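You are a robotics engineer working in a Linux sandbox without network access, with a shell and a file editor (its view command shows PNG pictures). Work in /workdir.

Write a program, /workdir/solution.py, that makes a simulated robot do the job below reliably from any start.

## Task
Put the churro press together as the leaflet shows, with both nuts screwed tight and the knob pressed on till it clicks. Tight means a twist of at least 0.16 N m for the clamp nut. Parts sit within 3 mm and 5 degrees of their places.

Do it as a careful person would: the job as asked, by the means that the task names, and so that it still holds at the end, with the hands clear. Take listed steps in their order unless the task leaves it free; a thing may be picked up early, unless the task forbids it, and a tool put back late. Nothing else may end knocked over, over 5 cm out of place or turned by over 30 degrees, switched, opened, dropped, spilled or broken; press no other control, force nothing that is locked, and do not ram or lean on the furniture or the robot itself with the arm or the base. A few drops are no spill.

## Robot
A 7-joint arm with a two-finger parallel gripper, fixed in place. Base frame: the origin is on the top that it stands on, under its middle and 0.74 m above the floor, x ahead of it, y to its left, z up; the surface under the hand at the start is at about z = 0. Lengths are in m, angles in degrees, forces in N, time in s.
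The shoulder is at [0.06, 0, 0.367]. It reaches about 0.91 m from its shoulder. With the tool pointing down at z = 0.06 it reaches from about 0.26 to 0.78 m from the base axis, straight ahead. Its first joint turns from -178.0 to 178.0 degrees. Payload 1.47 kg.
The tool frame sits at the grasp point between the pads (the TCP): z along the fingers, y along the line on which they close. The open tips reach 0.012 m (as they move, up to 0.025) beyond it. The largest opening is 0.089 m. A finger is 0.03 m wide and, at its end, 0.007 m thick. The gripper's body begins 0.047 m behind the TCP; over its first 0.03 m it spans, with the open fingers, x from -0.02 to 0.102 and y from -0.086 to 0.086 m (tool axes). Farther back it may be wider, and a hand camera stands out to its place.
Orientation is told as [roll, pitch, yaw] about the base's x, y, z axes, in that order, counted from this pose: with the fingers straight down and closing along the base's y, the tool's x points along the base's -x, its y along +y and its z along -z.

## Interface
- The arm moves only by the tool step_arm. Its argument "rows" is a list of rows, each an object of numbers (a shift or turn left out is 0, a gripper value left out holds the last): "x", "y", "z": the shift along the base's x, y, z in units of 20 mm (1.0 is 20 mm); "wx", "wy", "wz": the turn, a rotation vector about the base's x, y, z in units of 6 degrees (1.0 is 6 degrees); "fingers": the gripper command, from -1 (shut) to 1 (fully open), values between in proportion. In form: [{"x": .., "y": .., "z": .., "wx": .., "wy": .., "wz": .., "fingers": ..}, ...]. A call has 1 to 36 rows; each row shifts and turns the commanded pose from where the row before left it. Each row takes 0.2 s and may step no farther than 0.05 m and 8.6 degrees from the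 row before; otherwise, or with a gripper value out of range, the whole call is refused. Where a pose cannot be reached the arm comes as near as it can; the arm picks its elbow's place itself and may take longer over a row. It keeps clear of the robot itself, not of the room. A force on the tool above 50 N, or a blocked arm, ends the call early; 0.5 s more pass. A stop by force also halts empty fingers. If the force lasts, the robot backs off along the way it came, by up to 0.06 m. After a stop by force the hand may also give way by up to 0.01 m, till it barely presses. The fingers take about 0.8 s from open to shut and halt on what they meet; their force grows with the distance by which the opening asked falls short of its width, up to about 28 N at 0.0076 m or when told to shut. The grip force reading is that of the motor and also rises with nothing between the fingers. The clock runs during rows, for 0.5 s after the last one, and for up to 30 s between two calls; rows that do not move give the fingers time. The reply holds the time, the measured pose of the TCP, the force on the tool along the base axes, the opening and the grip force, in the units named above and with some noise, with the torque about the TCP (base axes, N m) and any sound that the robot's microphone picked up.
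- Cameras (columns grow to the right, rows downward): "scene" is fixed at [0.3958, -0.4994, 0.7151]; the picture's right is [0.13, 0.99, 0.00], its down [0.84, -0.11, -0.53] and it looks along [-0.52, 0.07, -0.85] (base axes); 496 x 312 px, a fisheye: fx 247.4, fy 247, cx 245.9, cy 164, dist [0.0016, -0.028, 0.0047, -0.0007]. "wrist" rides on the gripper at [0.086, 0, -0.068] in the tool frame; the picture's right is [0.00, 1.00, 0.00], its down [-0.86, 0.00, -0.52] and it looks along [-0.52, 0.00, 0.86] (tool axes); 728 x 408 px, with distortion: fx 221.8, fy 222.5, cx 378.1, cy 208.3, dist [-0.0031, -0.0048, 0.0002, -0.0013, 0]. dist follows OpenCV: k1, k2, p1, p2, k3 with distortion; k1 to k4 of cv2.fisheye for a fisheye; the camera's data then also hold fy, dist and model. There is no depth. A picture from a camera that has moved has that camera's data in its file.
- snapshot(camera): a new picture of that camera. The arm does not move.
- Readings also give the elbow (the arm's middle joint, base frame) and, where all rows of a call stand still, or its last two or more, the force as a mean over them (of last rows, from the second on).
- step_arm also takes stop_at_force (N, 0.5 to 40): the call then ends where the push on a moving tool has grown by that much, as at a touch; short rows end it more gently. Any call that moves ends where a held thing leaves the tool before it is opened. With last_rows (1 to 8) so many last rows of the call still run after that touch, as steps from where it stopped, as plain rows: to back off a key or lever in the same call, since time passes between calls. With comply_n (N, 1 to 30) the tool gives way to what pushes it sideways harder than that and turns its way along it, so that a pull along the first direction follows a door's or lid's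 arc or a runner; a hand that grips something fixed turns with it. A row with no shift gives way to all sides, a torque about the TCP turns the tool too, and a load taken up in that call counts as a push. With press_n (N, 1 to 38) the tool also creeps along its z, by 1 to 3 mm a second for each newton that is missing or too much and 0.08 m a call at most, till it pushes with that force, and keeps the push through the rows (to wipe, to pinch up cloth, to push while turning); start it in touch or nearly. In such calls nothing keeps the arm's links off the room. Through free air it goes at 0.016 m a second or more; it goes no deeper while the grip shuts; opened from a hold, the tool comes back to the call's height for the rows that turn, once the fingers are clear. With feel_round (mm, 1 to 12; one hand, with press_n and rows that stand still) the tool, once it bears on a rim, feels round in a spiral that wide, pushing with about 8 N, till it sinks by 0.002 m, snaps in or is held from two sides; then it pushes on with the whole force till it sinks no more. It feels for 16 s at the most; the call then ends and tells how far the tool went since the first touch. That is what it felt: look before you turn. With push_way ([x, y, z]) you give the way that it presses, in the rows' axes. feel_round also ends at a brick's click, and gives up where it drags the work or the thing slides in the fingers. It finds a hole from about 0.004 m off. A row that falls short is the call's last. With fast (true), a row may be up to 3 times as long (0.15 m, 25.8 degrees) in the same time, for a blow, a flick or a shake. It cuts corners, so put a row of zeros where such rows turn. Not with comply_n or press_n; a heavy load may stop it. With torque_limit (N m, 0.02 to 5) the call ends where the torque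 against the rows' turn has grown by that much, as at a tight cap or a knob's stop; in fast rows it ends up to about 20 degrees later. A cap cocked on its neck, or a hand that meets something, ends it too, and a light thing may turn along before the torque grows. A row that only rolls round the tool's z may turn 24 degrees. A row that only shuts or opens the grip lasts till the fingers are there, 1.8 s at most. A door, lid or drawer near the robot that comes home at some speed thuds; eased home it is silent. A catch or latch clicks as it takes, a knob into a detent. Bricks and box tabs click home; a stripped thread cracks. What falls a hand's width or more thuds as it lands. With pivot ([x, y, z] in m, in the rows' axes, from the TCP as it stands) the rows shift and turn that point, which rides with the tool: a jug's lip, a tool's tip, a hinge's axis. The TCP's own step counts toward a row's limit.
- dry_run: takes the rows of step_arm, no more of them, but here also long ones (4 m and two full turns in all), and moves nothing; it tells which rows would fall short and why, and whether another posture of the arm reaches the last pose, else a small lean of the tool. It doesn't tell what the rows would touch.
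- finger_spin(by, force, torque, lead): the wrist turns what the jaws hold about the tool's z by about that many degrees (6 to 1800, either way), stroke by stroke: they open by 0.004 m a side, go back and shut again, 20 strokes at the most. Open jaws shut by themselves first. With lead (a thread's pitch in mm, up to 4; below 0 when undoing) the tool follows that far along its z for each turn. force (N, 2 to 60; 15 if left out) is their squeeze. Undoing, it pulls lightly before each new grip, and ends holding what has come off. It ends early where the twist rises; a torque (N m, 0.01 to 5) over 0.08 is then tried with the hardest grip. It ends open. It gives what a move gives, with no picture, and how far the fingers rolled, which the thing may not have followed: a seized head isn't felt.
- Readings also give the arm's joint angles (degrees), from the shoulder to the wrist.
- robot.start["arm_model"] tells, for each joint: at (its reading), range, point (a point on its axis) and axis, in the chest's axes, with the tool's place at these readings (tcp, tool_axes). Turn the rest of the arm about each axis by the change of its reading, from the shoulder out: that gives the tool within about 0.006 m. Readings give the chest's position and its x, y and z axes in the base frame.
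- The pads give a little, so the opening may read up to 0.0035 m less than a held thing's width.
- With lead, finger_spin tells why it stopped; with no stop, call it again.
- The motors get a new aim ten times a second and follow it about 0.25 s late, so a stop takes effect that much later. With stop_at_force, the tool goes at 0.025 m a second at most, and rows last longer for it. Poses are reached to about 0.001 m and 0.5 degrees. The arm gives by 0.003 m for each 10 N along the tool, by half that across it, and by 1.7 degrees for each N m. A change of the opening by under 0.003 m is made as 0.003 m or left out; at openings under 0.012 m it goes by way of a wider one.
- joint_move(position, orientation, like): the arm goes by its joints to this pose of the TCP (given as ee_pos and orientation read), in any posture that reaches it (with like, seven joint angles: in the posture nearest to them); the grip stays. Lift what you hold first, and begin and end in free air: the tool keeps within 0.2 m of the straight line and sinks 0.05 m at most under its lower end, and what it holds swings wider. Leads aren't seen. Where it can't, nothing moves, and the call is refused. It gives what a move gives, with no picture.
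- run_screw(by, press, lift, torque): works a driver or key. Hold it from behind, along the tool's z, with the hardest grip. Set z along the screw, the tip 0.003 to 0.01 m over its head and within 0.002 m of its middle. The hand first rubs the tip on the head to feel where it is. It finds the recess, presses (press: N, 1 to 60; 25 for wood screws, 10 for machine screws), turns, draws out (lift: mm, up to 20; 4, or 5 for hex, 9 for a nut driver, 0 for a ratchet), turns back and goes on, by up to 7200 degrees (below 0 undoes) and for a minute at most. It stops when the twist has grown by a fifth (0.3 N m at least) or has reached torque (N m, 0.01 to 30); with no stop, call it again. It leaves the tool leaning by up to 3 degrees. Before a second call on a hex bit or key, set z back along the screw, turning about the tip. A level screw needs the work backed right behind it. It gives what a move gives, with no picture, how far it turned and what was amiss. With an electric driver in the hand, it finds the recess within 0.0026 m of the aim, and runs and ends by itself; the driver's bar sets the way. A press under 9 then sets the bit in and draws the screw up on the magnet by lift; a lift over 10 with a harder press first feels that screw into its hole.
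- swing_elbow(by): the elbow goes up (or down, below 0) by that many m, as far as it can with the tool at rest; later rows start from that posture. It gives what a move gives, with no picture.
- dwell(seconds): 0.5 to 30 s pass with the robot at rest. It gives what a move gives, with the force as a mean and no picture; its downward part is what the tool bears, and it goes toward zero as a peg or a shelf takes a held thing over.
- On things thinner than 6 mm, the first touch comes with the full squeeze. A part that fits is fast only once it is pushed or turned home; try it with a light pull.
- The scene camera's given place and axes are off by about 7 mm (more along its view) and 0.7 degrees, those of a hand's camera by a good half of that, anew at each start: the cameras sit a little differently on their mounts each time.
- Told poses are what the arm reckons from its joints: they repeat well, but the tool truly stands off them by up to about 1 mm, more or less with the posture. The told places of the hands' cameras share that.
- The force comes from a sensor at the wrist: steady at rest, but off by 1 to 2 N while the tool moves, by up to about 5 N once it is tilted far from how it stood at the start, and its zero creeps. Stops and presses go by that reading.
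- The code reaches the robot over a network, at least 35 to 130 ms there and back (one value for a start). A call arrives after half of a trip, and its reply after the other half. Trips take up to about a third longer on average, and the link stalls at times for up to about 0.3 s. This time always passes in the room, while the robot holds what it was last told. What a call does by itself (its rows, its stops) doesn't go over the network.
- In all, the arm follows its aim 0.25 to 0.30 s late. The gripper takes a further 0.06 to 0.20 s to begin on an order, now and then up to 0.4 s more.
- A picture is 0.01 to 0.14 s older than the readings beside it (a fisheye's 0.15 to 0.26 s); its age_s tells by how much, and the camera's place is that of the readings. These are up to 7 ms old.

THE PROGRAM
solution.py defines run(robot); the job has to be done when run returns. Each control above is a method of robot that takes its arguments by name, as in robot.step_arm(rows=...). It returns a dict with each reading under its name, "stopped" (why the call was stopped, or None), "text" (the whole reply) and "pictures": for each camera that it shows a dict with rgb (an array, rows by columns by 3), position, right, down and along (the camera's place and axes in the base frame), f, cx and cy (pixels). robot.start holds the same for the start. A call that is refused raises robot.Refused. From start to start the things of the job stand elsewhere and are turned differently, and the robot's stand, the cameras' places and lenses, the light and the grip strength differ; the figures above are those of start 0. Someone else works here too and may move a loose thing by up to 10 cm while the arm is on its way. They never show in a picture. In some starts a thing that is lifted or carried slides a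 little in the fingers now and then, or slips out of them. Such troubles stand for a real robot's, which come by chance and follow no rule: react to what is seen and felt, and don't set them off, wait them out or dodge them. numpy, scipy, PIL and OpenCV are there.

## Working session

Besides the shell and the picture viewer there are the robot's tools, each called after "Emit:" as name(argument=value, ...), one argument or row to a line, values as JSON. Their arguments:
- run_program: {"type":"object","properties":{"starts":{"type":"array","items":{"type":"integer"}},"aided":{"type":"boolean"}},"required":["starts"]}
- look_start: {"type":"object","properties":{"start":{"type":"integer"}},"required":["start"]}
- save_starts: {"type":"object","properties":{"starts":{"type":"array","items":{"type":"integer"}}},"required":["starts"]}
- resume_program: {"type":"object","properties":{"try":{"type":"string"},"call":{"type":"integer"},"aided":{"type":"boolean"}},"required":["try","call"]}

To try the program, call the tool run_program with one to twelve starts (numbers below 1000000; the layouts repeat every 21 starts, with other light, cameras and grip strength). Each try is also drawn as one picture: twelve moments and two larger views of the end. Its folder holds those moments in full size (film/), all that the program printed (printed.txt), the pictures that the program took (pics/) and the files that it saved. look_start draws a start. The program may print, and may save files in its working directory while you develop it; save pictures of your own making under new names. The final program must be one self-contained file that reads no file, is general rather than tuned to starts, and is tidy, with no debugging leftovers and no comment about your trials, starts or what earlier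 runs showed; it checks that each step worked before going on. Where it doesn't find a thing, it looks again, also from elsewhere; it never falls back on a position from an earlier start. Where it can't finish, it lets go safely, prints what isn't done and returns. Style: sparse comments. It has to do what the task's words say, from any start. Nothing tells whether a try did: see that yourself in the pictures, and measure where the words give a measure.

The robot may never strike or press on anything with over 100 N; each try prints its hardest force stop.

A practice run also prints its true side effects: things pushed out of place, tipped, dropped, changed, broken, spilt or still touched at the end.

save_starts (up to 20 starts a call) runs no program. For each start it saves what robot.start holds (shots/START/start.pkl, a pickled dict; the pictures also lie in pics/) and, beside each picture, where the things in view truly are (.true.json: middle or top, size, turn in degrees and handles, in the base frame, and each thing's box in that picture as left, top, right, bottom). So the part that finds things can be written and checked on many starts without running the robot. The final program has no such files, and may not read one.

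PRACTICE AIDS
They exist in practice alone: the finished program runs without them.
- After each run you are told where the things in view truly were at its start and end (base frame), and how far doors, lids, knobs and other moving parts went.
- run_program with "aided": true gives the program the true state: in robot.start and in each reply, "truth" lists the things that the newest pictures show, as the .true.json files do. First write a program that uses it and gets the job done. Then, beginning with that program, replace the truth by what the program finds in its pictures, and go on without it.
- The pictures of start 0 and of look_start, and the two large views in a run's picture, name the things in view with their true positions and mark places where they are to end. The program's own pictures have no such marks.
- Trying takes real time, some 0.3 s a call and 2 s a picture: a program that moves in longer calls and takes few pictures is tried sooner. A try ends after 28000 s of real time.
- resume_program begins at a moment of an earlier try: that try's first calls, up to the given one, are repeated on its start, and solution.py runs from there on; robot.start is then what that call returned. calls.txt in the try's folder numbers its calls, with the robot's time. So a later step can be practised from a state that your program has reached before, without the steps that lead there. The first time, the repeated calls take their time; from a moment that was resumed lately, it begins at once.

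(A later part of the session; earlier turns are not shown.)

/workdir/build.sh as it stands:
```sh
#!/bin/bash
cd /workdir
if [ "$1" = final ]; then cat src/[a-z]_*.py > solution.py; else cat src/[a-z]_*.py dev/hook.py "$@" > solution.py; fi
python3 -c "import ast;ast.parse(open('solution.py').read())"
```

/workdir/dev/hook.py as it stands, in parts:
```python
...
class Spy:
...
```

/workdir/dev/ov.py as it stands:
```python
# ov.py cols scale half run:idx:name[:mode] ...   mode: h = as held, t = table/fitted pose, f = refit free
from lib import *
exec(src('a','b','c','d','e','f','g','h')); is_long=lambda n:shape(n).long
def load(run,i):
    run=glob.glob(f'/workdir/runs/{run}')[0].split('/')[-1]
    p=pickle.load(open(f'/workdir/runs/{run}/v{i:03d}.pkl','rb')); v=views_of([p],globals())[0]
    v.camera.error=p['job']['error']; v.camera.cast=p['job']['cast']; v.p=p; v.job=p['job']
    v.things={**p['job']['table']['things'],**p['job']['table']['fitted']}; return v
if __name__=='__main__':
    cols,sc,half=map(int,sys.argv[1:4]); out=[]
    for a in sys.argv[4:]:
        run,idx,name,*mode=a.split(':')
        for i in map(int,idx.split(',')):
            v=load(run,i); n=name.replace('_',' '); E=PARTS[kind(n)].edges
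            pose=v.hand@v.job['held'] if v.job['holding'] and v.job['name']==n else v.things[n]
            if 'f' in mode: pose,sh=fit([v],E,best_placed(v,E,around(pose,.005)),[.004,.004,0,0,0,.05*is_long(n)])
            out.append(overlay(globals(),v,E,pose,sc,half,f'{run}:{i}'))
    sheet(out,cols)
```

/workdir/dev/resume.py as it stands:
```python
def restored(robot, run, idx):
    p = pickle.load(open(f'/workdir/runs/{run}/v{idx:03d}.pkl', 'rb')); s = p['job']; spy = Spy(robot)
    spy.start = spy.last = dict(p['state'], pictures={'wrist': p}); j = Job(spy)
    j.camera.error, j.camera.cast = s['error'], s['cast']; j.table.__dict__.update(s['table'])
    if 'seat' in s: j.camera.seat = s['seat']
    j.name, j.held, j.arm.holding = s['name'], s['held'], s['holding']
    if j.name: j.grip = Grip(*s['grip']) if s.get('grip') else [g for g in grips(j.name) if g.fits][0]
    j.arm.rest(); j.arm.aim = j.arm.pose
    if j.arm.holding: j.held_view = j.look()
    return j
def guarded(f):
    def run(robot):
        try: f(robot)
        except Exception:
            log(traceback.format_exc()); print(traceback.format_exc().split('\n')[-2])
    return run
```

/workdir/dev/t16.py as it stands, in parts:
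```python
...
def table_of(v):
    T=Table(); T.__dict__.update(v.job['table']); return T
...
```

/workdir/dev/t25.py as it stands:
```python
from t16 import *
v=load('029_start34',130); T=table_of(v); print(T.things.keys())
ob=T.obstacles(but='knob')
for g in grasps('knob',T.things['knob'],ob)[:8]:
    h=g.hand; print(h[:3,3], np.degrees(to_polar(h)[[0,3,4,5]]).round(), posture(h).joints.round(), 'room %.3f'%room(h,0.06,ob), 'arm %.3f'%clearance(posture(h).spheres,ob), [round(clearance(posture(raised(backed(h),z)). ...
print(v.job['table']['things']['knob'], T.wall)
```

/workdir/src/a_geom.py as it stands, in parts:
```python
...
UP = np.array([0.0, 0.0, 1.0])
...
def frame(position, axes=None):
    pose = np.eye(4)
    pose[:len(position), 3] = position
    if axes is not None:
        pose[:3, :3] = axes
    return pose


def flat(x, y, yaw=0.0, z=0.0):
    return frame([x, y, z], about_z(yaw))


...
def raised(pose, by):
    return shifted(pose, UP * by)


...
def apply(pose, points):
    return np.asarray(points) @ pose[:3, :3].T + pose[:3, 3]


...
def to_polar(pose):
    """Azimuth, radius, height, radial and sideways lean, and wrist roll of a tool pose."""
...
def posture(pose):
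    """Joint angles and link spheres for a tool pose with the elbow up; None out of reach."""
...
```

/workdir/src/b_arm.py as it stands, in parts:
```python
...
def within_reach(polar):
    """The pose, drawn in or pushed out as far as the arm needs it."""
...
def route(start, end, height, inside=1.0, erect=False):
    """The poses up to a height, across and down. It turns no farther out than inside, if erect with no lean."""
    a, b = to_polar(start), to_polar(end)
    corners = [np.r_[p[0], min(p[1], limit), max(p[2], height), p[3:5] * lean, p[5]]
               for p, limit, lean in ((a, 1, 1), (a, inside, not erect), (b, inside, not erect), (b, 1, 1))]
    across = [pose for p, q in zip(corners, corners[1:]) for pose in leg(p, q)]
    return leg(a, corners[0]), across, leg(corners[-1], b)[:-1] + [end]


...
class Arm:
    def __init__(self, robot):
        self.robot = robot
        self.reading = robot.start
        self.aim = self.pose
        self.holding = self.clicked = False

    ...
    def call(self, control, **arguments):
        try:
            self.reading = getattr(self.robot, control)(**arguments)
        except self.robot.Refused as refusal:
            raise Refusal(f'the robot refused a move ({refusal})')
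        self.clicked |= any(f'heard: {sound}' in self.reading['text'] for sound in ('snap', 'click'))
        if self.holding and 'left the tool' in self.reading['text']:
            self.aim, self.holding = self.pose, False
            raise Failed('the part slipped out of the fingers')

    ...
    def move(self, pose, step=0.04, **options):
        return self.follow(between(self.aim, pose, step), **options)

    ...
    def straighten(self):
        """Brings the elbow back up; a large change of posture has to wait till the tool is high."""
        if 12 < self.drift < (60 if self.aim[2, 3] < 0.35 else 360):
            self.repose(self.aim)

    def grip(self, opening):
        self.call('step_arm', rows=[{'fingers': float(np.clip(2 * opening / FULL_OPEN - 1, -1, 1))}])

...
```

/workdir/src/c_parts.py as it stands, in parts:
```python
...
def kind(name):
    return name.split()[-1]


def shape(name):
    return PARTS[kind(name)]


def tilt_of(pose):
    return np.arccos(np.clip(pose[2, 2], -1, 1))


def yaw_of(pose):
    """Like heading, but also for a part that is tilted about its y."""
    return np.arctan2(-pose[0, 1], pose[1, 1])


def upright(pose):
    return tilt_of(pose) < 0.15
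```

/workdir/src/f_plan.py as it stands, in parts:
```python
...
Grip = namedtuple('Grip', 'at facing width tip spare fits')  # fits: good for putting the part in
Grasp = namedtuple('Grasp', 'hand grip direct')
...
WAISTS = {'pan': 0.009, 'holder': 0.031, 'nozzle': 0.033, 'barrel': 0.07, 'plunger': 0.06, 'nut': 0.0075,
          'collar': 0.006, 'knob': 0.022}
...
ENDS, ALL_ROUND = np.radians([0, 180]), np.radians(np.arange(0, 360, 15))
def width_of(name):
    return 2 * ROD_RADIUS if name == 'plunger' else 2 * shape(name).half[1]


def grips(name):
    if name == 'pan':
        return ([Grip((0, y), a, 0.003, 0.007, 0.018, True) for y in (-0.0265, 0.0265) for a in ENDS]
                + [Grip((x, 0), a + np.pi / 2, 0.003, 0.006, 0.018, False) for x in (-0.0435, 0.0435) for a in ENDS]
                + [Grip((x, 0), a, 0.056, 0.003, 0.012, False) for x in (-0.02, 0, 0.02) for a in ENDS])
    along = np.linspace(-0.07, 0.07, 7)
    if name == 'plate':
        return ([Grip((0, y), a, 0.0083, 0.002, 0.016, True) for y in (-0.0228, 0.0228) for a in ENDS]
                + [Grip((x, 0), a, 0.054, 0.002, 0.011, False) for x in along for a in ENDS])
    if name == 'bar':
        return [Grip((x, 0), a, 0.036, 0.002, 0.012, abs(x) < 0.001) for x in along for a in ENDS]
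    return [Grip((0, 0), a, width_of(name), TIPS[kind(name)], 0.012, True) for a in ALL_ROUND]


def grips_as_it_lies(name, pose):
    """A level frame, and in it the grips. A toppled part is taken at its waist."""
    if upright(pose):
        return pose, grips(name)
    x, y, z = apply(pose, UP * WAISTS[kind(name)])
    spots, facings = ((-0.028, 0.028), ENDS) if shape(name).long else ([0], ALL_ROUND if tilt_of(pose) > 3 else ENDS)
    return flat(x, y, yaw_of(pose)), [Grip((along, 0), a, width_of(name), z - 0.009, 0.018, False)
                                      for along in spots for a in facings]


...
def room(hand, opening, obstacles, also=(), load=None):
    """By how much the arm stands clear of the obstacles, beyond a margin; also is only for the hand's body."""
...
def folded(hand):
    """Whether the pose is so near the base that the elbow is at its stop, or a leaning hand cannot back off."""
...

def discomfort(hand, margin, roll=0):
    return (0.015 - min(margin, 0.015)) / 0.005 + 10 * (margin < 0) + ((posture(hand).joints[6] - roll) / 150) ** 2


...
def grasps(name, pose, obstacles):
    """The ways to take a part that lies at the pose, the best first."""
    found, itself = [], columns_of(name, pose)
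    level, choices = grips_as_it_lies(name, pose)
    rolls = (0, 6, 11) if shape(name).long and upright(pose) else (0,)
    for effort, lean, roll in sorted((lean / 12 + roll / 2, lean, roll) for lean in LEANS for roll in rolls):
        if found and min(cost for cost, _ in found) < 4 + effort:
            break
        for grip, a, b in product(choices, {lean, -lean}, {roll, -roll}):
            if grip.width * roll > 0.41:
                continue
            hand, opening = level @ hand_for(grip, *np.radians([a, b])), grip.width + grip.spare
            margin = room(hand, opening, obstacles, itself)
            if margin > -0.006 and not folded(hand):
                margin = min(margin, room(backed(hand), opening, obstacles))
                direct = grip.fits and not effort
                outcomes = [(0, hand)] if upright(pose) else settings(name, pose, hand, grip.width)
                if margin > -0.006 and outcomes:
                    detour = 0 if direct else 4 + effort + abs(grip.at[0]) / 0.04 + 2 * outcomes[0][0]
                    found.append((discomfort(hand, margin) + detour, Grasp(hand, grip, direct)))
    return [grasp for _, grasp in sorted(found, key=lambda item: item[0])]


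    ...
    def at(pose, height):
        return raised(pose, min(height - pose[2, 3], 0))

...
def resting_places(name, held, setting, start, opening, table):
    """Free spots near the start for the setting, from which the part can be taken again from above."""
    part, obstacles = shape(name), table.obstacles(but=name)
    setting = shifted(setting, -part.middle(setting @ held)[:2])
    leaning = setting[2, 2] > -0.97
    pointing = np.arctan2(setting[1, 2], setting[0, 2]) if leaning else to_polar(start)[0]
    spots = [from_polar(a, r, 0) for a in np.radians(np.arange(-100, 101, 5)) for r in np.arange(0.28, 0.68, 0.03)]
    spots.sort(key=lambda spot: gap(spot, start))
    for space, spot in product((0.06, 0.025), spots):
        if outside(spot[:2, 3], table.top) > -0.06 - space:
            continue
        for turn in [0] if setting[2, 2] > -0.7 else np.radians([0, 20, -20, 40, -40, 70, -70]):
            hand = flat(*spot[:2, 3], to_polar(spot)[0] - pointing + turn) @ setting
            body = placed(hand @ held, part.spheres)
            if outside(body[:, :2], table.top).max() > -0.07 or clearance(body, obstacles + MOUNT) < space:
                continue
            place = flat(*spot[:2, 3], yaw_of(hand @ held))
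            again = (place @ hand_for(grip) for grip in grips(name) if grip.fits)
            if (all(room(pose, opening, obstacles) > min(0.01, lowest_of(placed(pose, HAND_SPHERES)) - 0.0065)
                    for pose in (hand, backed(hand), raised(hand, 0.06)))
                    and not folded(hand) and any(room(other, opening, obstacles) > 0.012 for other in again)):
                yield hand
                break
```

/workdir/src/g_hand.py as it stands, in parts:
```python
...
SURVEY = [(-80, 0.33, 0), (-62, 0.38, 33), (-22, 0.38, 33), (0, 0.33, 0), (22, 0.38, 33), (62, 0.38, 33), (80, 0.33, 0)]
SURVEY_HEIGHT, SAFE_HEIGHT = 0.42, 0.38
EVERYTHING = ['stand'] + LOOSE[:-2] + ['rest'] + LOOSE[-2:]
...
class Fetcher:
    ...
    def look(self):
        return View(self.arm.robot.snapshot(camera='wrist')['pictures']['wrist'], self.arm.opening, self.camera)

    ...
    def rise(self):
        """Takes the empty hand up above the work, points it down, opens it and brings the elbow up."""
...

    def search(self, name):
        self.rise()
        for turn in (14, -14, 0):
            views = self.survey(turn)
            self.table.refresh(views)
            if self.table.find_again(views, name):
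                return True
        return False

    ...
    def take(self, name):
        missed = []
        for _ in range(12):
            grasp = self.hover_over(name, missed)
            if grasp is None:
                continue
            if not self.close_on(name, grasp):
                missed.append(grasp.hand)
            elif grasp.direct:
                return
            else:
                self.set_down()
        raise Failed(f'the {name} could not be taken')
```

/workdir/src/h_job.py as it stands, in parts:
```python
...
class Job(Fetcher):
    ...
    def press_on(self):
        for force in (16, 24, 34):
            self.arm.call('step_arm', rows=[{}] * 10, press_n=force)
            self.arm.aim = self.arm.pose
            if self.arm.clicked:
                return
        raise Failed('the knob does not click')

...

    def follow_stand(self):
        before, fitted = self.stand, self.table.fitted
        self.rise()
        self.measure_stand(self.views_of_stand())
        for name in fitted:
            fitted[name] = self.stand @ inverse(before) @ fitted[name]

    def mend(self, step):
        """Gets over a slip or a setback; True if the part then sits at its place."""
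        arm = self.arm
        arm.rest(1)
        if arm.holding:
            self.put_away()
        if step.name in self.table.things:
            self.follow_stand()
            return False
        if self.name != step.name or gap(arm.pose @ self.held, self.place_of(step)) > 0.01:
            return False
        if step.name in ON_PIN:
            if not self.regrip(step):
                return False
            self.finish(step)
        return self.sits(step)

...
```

View /tmp/a.png

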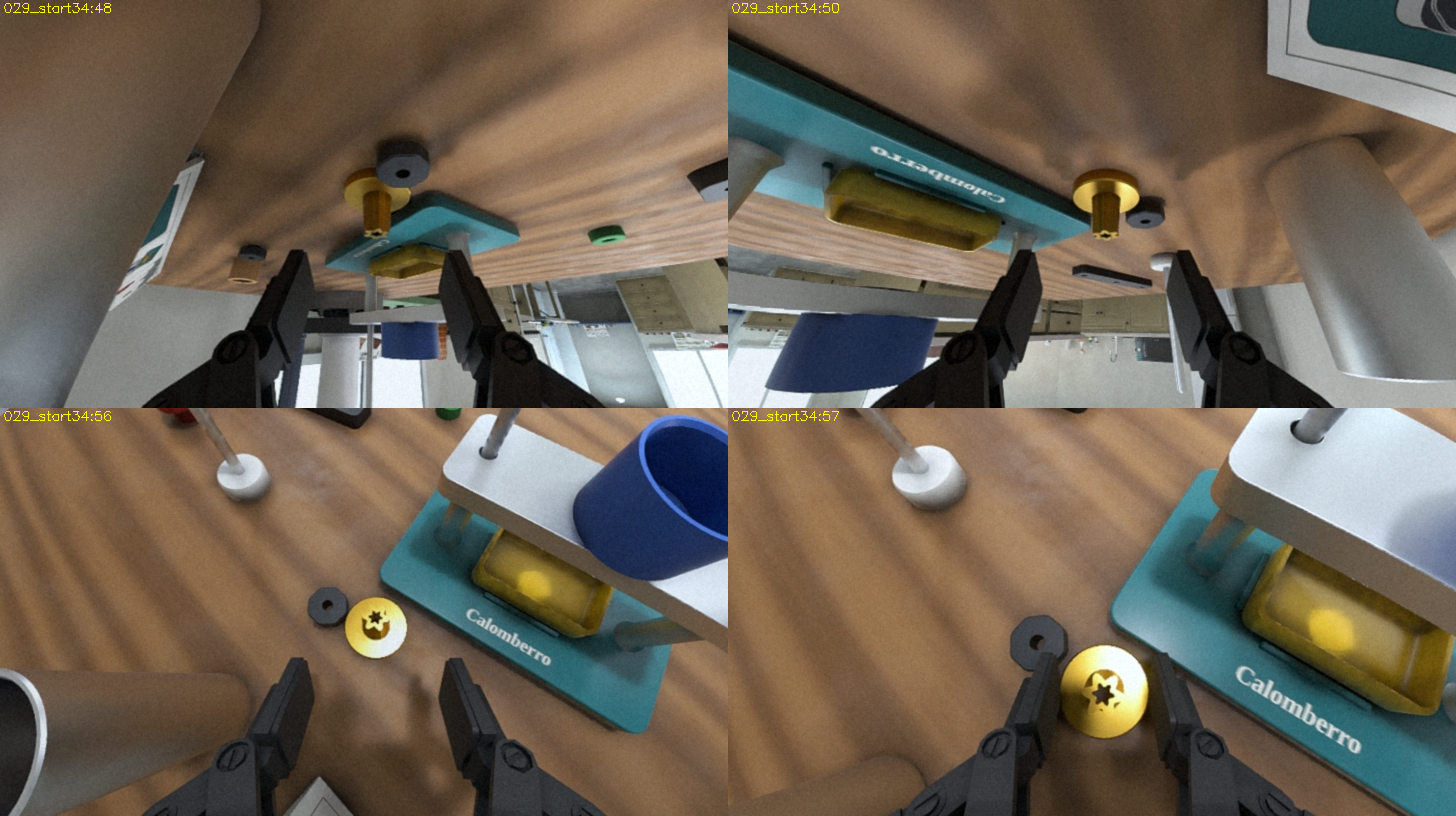

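```bash
cd /workdir/dev; cat > t27.py <<'E'
from t16 import *
for i in (10,32,44,46,48,50,56):
    v=load('029_start34',i); T=table_of(v)
    print(i,[ (n,(T.things[n][:2,3]*1000).round()) for n in ('first nut','second nut') if n in T.things],[t['centre'] for t in v.p['truth'] if t['name']=='clamp nut'])
E
python3 t27.py
```

```text
10 [('first nut', array([460.,  64.])), ('second nut', array([ 632., -110.]))] [[0.46, 0.063, 0.008], [0.63, -0.108, 0.008]]
32 [('first nut', array([461.,  61.])), ('second nut', array([ 630., -108.]))] [[0.46, 0.063, 0.008], [0.63, -0.108, 0.008]]
44 [('first nut', array([458.,  64.])), ('second nut', array([ 631., -111.]))] [[0.46, 0.063, 0.008], [0.632, -0.111, 0.008]]
46 [('first nut', array([457.,  63.])), ('second nut', array([ 632., -112.]))] [[0.46, 0.063, 0.008], [0.632, -0.111, 0.008]]
48 [('first nut', array([457.,  63.])), ('second nut', array([ 632., -112.]))] [[0.46, 0.063, 0.008], [0.632, -0.111, 0.008]]
50 [('first nut', array([457.,  63.])), ('second nut', array([ 634., -114.]))] [[0.46, 0.063, 0.008], [0.632, -0.111, 0.008]]
56 [('first nut', array([458.,  64.])), ('second nut', array([ 632., -112.]))] [[0.46, 0.063, 0.008], [0.632, -0.111, 0.008]]
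```

```bash
cd /workdir; sed -n '204,208p' runs/029_start34/calls.txt | cut -c1-120; cat > dev/t_touch.py <<'E'
@guarded
def run(robot):
    j = restored(robot, '029_start34', 48); arm = j.arm
    s = Spy(robot)
    arm.move(arm.aim @ frame([0, 0, 0.038]), 0.004, still=2)
    for k in range(7):
        arm.move(arm.aim @ frame([0, 0, 0.0012]), 0.004, still=3)
    j.look()
    robot.snapshot(camera='scene')
E
./build.sh dev/resume.py dev/t_touch.py
```

```text
204 368.0 s snapshot
205 369.8 s step_arm
206 373.1 s step_arm
207 374.9 s step_arm
208 375.2 s dry_run
```

Emit:
resume_program(
  try="029_start34",
  call=205,
  aided=true,
)

```text
start 34: the program ran to its end; ended at 384 s after 11 calls; force stops 0; side effects: churro base is still touched; picture: runs/030_start34/film.png
truly, at the start (base frame, m): press stand middle [0.47, -0.129, 0.122], turned -33.0 degrees; drip pan middle [0.318, 0.011, 0.009], turned -41.0 degrees; bridge plate middle [0.2, -0.128, 0.006], turned 141.0 degrees; nozzle holder middle [0.295, 0.142, 0.022], turned 126.0 degrees; star nozzle middle [0.586, -0.024, 0.019], turned -123.0 degrees; seal ring middle [0.177, 0.147, 0.004], turned 92.0 degrees; dough barrel middle [0.714, -0.035, 0.055], turned -73.0 degrees; dough plunger middle [0.72, -0.239, 0.076], turned 70.0 degrees; guide bar middle [0.688, -0.371, 0.007], turned 151.0 degrees; stop collar middle [0.516, -0.339, 0.006], turned -9.0 degrees; clamp nut middle [0.46, 0.063, 0.008], turned 91.0 degrees; clamp nut middle [0.63, -0.108, 0.008], turned 135.0 degrees; palm knob middle [0.802, -0.337, 0.017], turned 20.0 degrees
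truly, at the end (base frame, m): press stand middle [0.47, -0.129, 0.122], turned -33.0 degrees; drip pan middle [0.471, -0.13, 0.024], turned -33.0 degrees; bridge plate middle [0.47, -0.13, 0.081], turned 147.0 degrees; nozzle holder middle [0.47, -0.129, 0.095], turned 92.0 degrees; star nozzle middle [0.595, -0.096, 0.019], turned 142.0 degrees; seal ring middle [0.177, 0.147, 0.004], turned 92.0 degrees; dough barrel middle [0.714, -0.035, 0.055], turned -73.0 degrees; dough plunger middle [0.72, -0.239, 0.076], turned 70.0 degrees; guide bar middle [0.688, -0.371, 0.007], turned 151.0 degrees; stop collar middle [0.516, -0.339, 0.006], turned -9.0 degrees; clamp nut middle [0.46, 0.063, 0.008], turned 91.0 degrees; clamp nut middle [0.632, -0.111, 0.008], turned 136.0 degrees; nozzle rest middle [0.4, 0.103, 0.016], turned 135.0 degrees; churro press leaflet middle [0.548, 0.222, 0.133], turned -44.0 degrees
```

```bash
cd /workdir; cut -c1-200 runs/030_start34/log.txt
```

```text
   #1 dwell 0.5 t 370.8 [0.6193, -0.0948, 0.0684] [0.0, -30.2, -180.0] F [0.0, 0.1, 0.1] M [-0.01, 0.0, 0.0] op 0.0677 0.1 J [-4, 68, -7, 54, 2, 89, -10] 
   #2 step_ 12 t 373.9 [0.6007, -0.0952, 0.0357] [0.0, -30.2, -180.0] F [0.0, 0.1, 0.2] M [0.0, -0.01, 0.0] op 0.0677 0.0 J [-4, 66, -7, 62, 2, 82, -10] 
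   #3 step_ 4 t 375.3 [0.6004, -0.0953, 0.0344] [0.0, -30.2, -180.0] F [0.0, 0.1, 0.1] M [0.0, -0.01, 0.0] op 0.0677 0.1 J [-4, 66, -7, 62, 2, 81, -10] 
   #4 step_ 4 t 376.7 [0.5998, -0.0951, 0.0335] [0.0, -30.2, -180.0] F [0.0, 0.2, 0.1] M [-0.02, 0.0, 0.01] op 0.0677 0.0 J [-4, 66, -7, 63, 2, 81, -10] 
   #5 step_ 4 t 378.1 [0.5987, -0.0949, 0.0329] [0.0, -30.2, -180.0] F [-0.1, 0.1, 0.1] M [0.0, -0.01, 0.0] op 0.0677 0.1 J [-4, 66, -7, 63, 2, 81, -10] 
   #6 step_ 4 t 379.5 [0.599, -0.0949, 0.0324] [0.1, -30.2, 180.0] F [0.3, 0.5, 1.6] M [-0.06, -0.03, 0.02] op 0.0677 0.2 J [-4, 66, -7, 63, 2, 81, -10] 
   #7 step_ 4 t 381.0 [0.5988, -0.095, 0.0324] [0.1, -30.0, -179.8] F [2.4, 0.7, 1.7] M [-0.07, -0.06, 0.09] op 0.0677 0.5 J [-4, 66, -7, 64, 2, 80, -10] 
   #8 step_ 4 t 382.4 [0.5985, -0.0954, 0.0321] [0.3, -30.0, -179.9] F [2.0, 0.3, 3.2] M [-0.11, -0.03, 0.09] op 0.068 0.7 J [-4, 66, -7, 64, 2, 80, -10] 
   #9 step_ 4 t 383.8 [0.5982, -0.0959, 0.0318] [0.5, -29.9, 180.0] F [3.0, -0.2, 4.5] M [-0.2, -0.06, 0.11] op 0.0684 1.8 J [-4, 66, -7, 64, 2, 80, -10] 
   #10 picture v000
```

```bash
cd /workdir; grep -h -o '[^"]*leant on[^"]*' runs/*/log.txt | sort | uniq -c | cut -c1-260; grep -h REFUSED runs/02[2-9]*/log.txt | cut -c1-200 | sort | uniq -c; grep -n -B12 -A6 'REFUSED' runs/029_start36/log.txt | cut -c1-210 | grep -v dry | head -70
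```

```text
      1    #632 step_ 9 6 t 1452.3 [0.7527, -0.3221, 0.1765] [-0.7, 56.0, 164.0] F [0.3, 0.2, -0.1] M [-0.02, -0.02, -0.03] op 0.06 0.1 J [-57, 69, 59, 84, 50, -27, -97] ['the forearm leant on something, up to 58 N', 'hardest press of base, trunk or arm so far
      1    #633 dwell 1 t 1453.8 [0.7523, -0.3222, 0.1764] [-0.7, 56.0, 164.1] F [0.2, -0.1, 0.1] M [0.01, 0.01, -0.01] op 0.06 0.0 J [-57, 69, 58, 84, 50, -27, -97] ['the forearm leant on something, up to 14 N', 'hardest press of base, trunk or arm so far: 57
      1    #634 step_ 5 t 1455.6 [0.7512, -0.3232, 0.224] [-0.6, 55.8, 164.1] F [0.3, -0.2, 0.1] M [0.02, 0.02, -0.01] op 0.06 0.0 J [-54, 60, 54, 84, 64, -22, -102] ['the forearm leant on something, up to 5 N', 'hardest press of base, trunk or arm so far: 57 
      1    #658 step_ 9 6 t 1504.8 [0.7424, -0.3242, 0.0733] [0.1, 54.1, 164.8] F [0.2, -0.1, -0.1] M [0.0, -0.01, -0.01] op 0.06 0.1 J [-54, 77, 47, 84, 23, -26, -71] ['the forearm leant on something, up to 33 N', 'hardest press of base, trunk or arm so far: 
      1    #660 step_ 1 t 1506.3 [0.7559, -0.3232, 0.0643] [-0.2, 54.0, 164.9] F [0.3, -0.2, -0.1] M [0.01, 0.0, 0.01] op 0.06 0.0 J [-50, 79, 45, 79, 24, -24, -71] ['the wrist leant on something, up to 9 N', 'hardest press of base, trunk or arm so far: 57 N',
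     26    REFUSED joint_move it found no way there; nothing moved
659-   #364 step_ 3 t 645.8 [0.2205, -0.1182, 0.3059] [0.0, 0.5, 75.3] F [-0.7, 0.1, -0.1] M [-0.02, -0.11, 0.0] op 0.0595 0.1 J [-46, -61, 8, 164, 7, 77, 61] 
660-   #365 picture v077
661-> verify bar v77
662-  fit <220.7 -117.3 216.7 h75.1 t0.0> inhand <-1.9 -0.8 88.8 h0.2 t179.4> 0.70
663-  fit <220.1 -118.7 108.0 h-0.0 t0.0> inhand <-1.4 -0.8 197.5 h75.3 t179.4> 0.81
664-< verify True
665-< fit_part None
666-> fit_part first nut
667-> take first nut
668-> hover_over first nut ()
670-   #367 step_ 6 t 647.8 [0.0951, -0.225, 0.2799] [0.1, 0.0, 60.3] F [-0.5, 0.3, 0.2] M [-0.05, -0.08, -0.01] op 0.0595 0.0 J [-52, -56, -27, 163, -23, 71, 60] 
671:   REFUSED joint_move it found no way there; nothing moved
672-   #368 picture v078
673-   #369 step_ 1 t 649.2 [0.0952, -0.2249, 0.2798] [0.1, 0.1, 60.3] F [-0.5, 0.2, 0.2] M [-0.04, -0.08, -0.01] op 0.0428 0.0 J [-52, -56, -27, 163, -23, 71, 60] 
674-   #370 step_ 6 6 t 657.7 [0.0948, -0.2254, 0.0878] [0.1, 0.1, 60.3] F [-0.4, -0.2, 0.2] M [0.01, -0.06, -0.01] op 0.0428 0.1 J [-40, -6, -52, 176, -31, 10, 59] 
675-   #371 picture v079
676-> locate (v78 v79) first nut
677-  fit <95.4 -228.1 0.0 h-0.0 t0.0> inhand <1.8 -2.8 87.7 h60.3 t179.7> 0.77
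--
683-   #373 step_ 13 4 t 662.9 [0.0953, -0.2286, 0.028] [0.1, 0.0, 59.9] F [-0.5, 0.1, -0.1] M [-0.02, -0.08, -0.01] op 0.0428 0.1 J [17, -40, -125, 161, -101, 32, 108] 
684-   #374 step_ 1 t 664.3 [0.0953, -0.2286, 0.0281] [0.1, 0.0, 59.9] F [-0.6, 0.0, 0.3] M [0.01, -0.07, -0.01] op 0.0316 28.0 J [17, -40, -125, 161, -101, 32, 108] 
685-   #375 picture v080
686-  fit <95.1 -228.0 -0.1 h-0.0 t0.0> inhand <-0.3 -0.3 27.8 h59.8 t179.8> 0.58
687-   #376 step_ 5 t 665.9 [0.0953, -0.2286, 0.0734] [0.1, 0.0, 59.9] F [-0.6, -0.1, 0.4] M [0.0, -0.09, -0.01] op 0.0313 27.9 J [3, -25, -106, 168, -79, 24, 93] 
688-< close_on True <-0.3 -0.3 27.8 h59.8 t179.8>
689-< take None
690-> put_in first nut
691-> turn_for first nut
692-< turn_for 1.134
694-   #378 step_ 14 t 669.8 [0.113, -0.2261, 0.2229] [-0.1, 0.0, 82.1] F [-0.7, 0.1, 0.1] M [-0.02, -0.11, 0.0] op 0.0313 27.7 J [-31, -60, -50, 168, -45, 69, 57] 
695:   REFUSED joint_move it found no way there; nothing moved
696-   #379 step_ 14 t 673.2 [0.153, -0.2163, 0.2837] [0.1, 0.2, 133.8] F [-0.8, -0.1, 0.3] M [0.02, -0.13, 0.0] op 0.0313 27.9 J [-13, -69, -44, 160, -41, 84, 19] 
697:   REFUSED joint_move it found no way there; nothing moved
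698-   #380 step_ 13 t 676.5 [0.202, -0.1927, 0.3311] [0.0, 0.0, -160.0] F [-0.7, 0.4, 0.3] M [-0.07, -0.09, -0.01] op 0.0313 27.9 J [11, -74, -42, 151, -40, 95, -28] 
699-   #381 step_ 2 6 t 678.5 [0.2018, -0.1926, 0.2984] [0.0, 0.0, -160.0] F [-0.4, -0.3, 0.1] M [0.03, -0.05, -0.01] op 0.0313 27.7 J [9, -74, -46, 156, -44, 92, -28] 
700-> check_held
701-   #382 picture v081
702-< check_held False <-0.3 -0.3 27.8 h59.8 t179.8>
703-   #383 step_ 4 t 680.0 [0.2015, -0.1929, 0.2852] [0.0, -0.1, -160.0] F [-0.7, -0.1, 0.2] M [0.0, -0.1, 0.0] op 0.0313 28.4 J [9, -75, -48, 158, -46, 91, -28] 
--
842-   #459 step_ 2 t 1204.0 [0.2409, -0.0407, 0.3218] [0.4, 0.1, 178.8] F [-0.4, 0.3, -0.2] M [-0.05, -0.06, 0.0] op 0.0601 0.2 J [-124, 90, 143, 158, -40, 108, 43] 
843-   #460 picture v097
844-> verify second nut v97
845-  fit <240.5 -41.1 232.0 h75.4 t0.0> inhand <0.6 -1.1 89.7 h103.4 t179.4> 0.70
846-< verify True
847-< fit_part None
848-> fit_part collar
849-> take collar
850-> hover_over collar ()
851-   #461 step_ 5 t 1205.7 [0.2411, -0.0401, 0.3711] [0.4, 0.1, 178.8] F [-0.3, 0.2, -0.4] M [-0.04, -0.05, -0.01] op 0.0601 0.1 J [-121, 85, 148, 150, -34, 111, 44] 
852-   #462 step_ 3 t 1206.9 [0.275, -0.0483, 0.3796] [-0.1, 0.1, 178.8] F [-0.3, 0.3, 0.0] M [-0.05, -0.04, -0.01] op 0.0595 0.1 J [-118, 80, 144, 145, -38, 109, 42] 
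853-   #463 step_ 1 t 1208.1 [0.2749, -0.0483, 0.3795] [-0.1, 0.1, 178.8] F [-0.4, 0.3, -0.1] M [-0.05, -0.06, -0.01] op 0.0887 0.0 J [-118, 80, 144, 145, -38, 109, 42] 
854:   REFUSED joint_move it found no way there; nothing moved
856-   #465 step_ 14 t 1211.6 [0.3534, -0.4499, 0.2792] [-0.3, -0.2, 119.9] F [-0.2, 0.0, -0.1] M [0.0, -0.03, 0.0] op 0.0887 0.2 J [-118, 74, 101, 100, -72, 97, 45] 
857-   #466 picture v098
858-   #467 step_ 1 t 1213.2 [0.3535, -0.4497, 0.2794] [-0.3, -0.1, 119.9] F [-0.2, 0.0, 0.0] M [-0.01, -0.02, 0.0] op 0.0397 0.1 J [-118, 74, 101, 100, -72, 97, 45] 
859-   #468 step_ 6 6 t 1221.7 [0.3543, -0.4497, 0.0861] [-0.3, -0.1, 119.9] F [-0.1, 0.0, 0.2] M [-0.02, -0.01, -0.01] op 0.0397 0.0 J [-118, 86, 82, 106, -88, 81, 47] 
860-   #469 picture v099
```

```bash
cd /workdir; python3 - <<'E'
import re
def sub(f,a,b,n=1):
    s=open(f).read(); assert s.count(a)>=1,(f,a); open(f,'w').write(s.replace(a,b) if n==0 else s.replace(a,b,n))
# route
sub('src/b_arm.py','''    a, b = to_polar(start), to_polar(end)
    corners = [np.r_[p[0], min(p[1], limit), max(p[2], height), p[3:5] * lean, p[5]]
               for p, limit, lean in ((a, 1, 1), (a, inside, not erect), (b, inside, not erect), (b, 1, 1))]
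''','''    a, b = to_polar(start), to_polar(end)
    turning = (0.32 if abs(a[0] - b[0]) > 0.3 else 0, inside)  # the elbow strays in tight turns
    corners = [np.r_[p[0], np.clip(p[1], *radii), max(p[2], height), p[3:5] * lean, p[5]] for p, radii, lean
               in ((a, (0, 1), 1), (a, turning, not erect), (b, turning, not erect), (b, (0, 1), 1))]
''')
sub('src/b_arm.py','self.holding = self.clicked = False','self.holding = self.clicked = self.brushed = False')
sub('src/b_arm.py','''        if self.holding and 'left the tool\'''','''        self.brushed |= 'leant on' in self.reading['text']
        if self.holding and 'left the tool\'''')
sub('src/b_arm.py','''        """Brings the elbow back up; a large change of posture has to wait till the tool is high."""
        if 12 < self.drift < (60 if self.aim[2, 3] < 0.35 else 360):''','''        """Brings the elbow back up; a large change of posture has to wait till the hand is empty and high."""
        if 12 < self.drift < (35 if self.holding else 60 if self.aim[2, 3] < 0.4 else 360):''')
# plan
sub('src/f_plan.py','''def discomfort(''','''def wrung(hand):
    """Whether a hand that leans sideways passes a straight wrist on its way up, where the elbow strays."""
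    plans = (posture(raised(hand, up)) for up in np.arange(0, 0.3 - hand[2, 3], 0.03))
    return abs(to_polar(hand)[4]) > 0.05 and any(plan is None or abs(plan.joints[5]) < 12 for plan in plans)


def discomfort(''')
sub('src/f_plan.py','''detour = 0 if direct else 4 + effort + abs(grip.at[0]) / 0.04 + 2 * outcomes[0][0]
                    found.append((discomfort(hand, margin) + detour, Grasp(hand, grip, direct)))''','''detour = 0 if direct else 4 + effort + abs(grip.at[0]) / 0.04 + 2 * outcomes[0][0]
                    found.append((discomfort(hand, margin) + detour + 12 * wrung(hand), Grasp(hand, grip, direct)))''')
sub('src/f_plan.py','''                    and not folded(hand) and any(room(other, opening, obstacles) > 0.012 for other in again)):''','''                    and not (folded(hand) or wrung(hand))
                    and any(room(other, opening, obstacles) > 0.012 for other in again)):''')
sub('src/f_plan.py','''    if upright(pose):
        return pose, grips(name)
    x, y, z = apply(pose, UP * WAISTS[kind(name)])
    spots, facings = ((-0.028, 0.028), ENDS) if shape(name).long else ([0], ALL_ROUND if tilt_of(pose) > 3 else ENDS)
    return flat(x, y, yaw_of(pose)), [Grip((along, 0), a, width_of(name), z - 0.009, 0.018, False)
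                                      for along in spots for a in facings]
''','''    radial = ALL_ROUND + to_polar(pose)[0] - yaw_of(pose)
    if upright(pose):
        return pose, grips(name, radial)
    x, y, z = apply(pose, UP * WAISTS[kind(name)])
    spots, facings = ((-0.028, 0.028), ENDS) if shape(name).long else ([0], radial if tilt_of(pose) > 3 else ENDS)
    spare = 0.012 if tilt_of(pose) > 3 else 0.018
    return flat(x, y, yaw_of(pose)), [Grip((along, 0), a, width_of(name), z - 0.009, spare, False)
                                      for along in spots for a in facings]
''')
sub('src/f_plan.py','def grips(name):','def grips(name, facings=ALL_ROUND):')
sub('src/f_plan.py','0.012, True) for a in ALL_ROUND]','0.012, True) for a in facings]')
# hand
sub('src/g_hand.py','SURVEY_HEIGHT, SAFE_HEIGHT = 0.42, 0.38','HIGH = 0.42')
sub('src/g_hand.py','SURVEY_HEIGHT','HIGH',0)
sub('src/g_hand.py','SAFE_HEIGHT','HIGH',0)
sub('src/g_hand.py','within_reach([azimuth, radius, max(height, HIGH), 0, 0, roll])','within_reach([azimuth, max(radius, 0.33), max(height, HIGH), 0, 0, roll])')
s=open('src/h_job.py').read()
fs=s[s.index('    def follow_stand'):s.index('    def mend')]
sub('src/h_job.py',fs,'')
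fs=fs.replace('''        self.rise()
''','''        self.rise()
        self.arm.brushed = False
''')
sub('src/g_hand.py','    def search(self, name):',fs+'    def search(self, name):')
sub('src/g_hand.py','''        for _ in range(12):
            grasp''','''        for _ in range(12):
            if self.arm.brushed:
                self.follow_stand()
            grasp''')
sub('src/g_hand.py','elif grasp.direct:','elif grasp.direct and not self.arm.brushed:')
sub('src/h_job.py','''        for force in (16, 24, 34):
            self.arm.call('step_arm', rows=[{}] * 10, press_n=force)
            self.arm.aim = self.arm.pose
            if self.arm.clicked:
                return
        raise''','''        touching = self.arm.pose
        for force in (16, 24, 34):
            self.arm.call('step_arm', rows=[{}] * 10, press_n=force)
            self.arm.aim = self.arm.pose
            if self.arm.clicked:
                return
        self.arm.move(touching, 0.002)
        raise''')
E
grep -n 'clicked' src/*.py; ./build.sh; cd dev; python3 t25.py
```

```text
src/b_arm.py:64:        self.holding = self.clicked = self.brushed = False
src/b_arm.py:84:        self.clicked |= any(f'heard: {sound}' in self.reading['text'] for sound in ('snap', 'click'))
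src/h_job.py:143:            if self.arm.clicked:
dict_keys(['leaflet', 'stand', 'knob', 'rest'])
[ 0.7966 -0.337   0.0395] [-25.  33.  19.  30.] [-27.  84.   0.  40.  43.  29. -66.] room 0.004 arm 0.012 [np.float64(0.046), np.float64(0.077), np.float64(0.111), np.float64(0.148)]
[ 0.7966 -0.337   0.0395] [ -25.   33.   19. -150.] [-27.  84.   0.  40.  43.  29. 114.] room 0.004 arm 0.012 [np.float64(0.046), np.float64(0.077), np.float64(0.111), np.float64(0.148)]
[[ 1.      0.      0.      0.8015]
 [ 0.      1.      0.     -0.3365]
 [ 0.      0.      1.      0.    ]
 [ 0.      0.      0.      1.    ]] [[np.float64(1.0954727421952792), np.float64(0.5171871422839496), np.float64(-0.7837507319471252), 2.0, 0.5, 0.0, 2, -1.0]]
```

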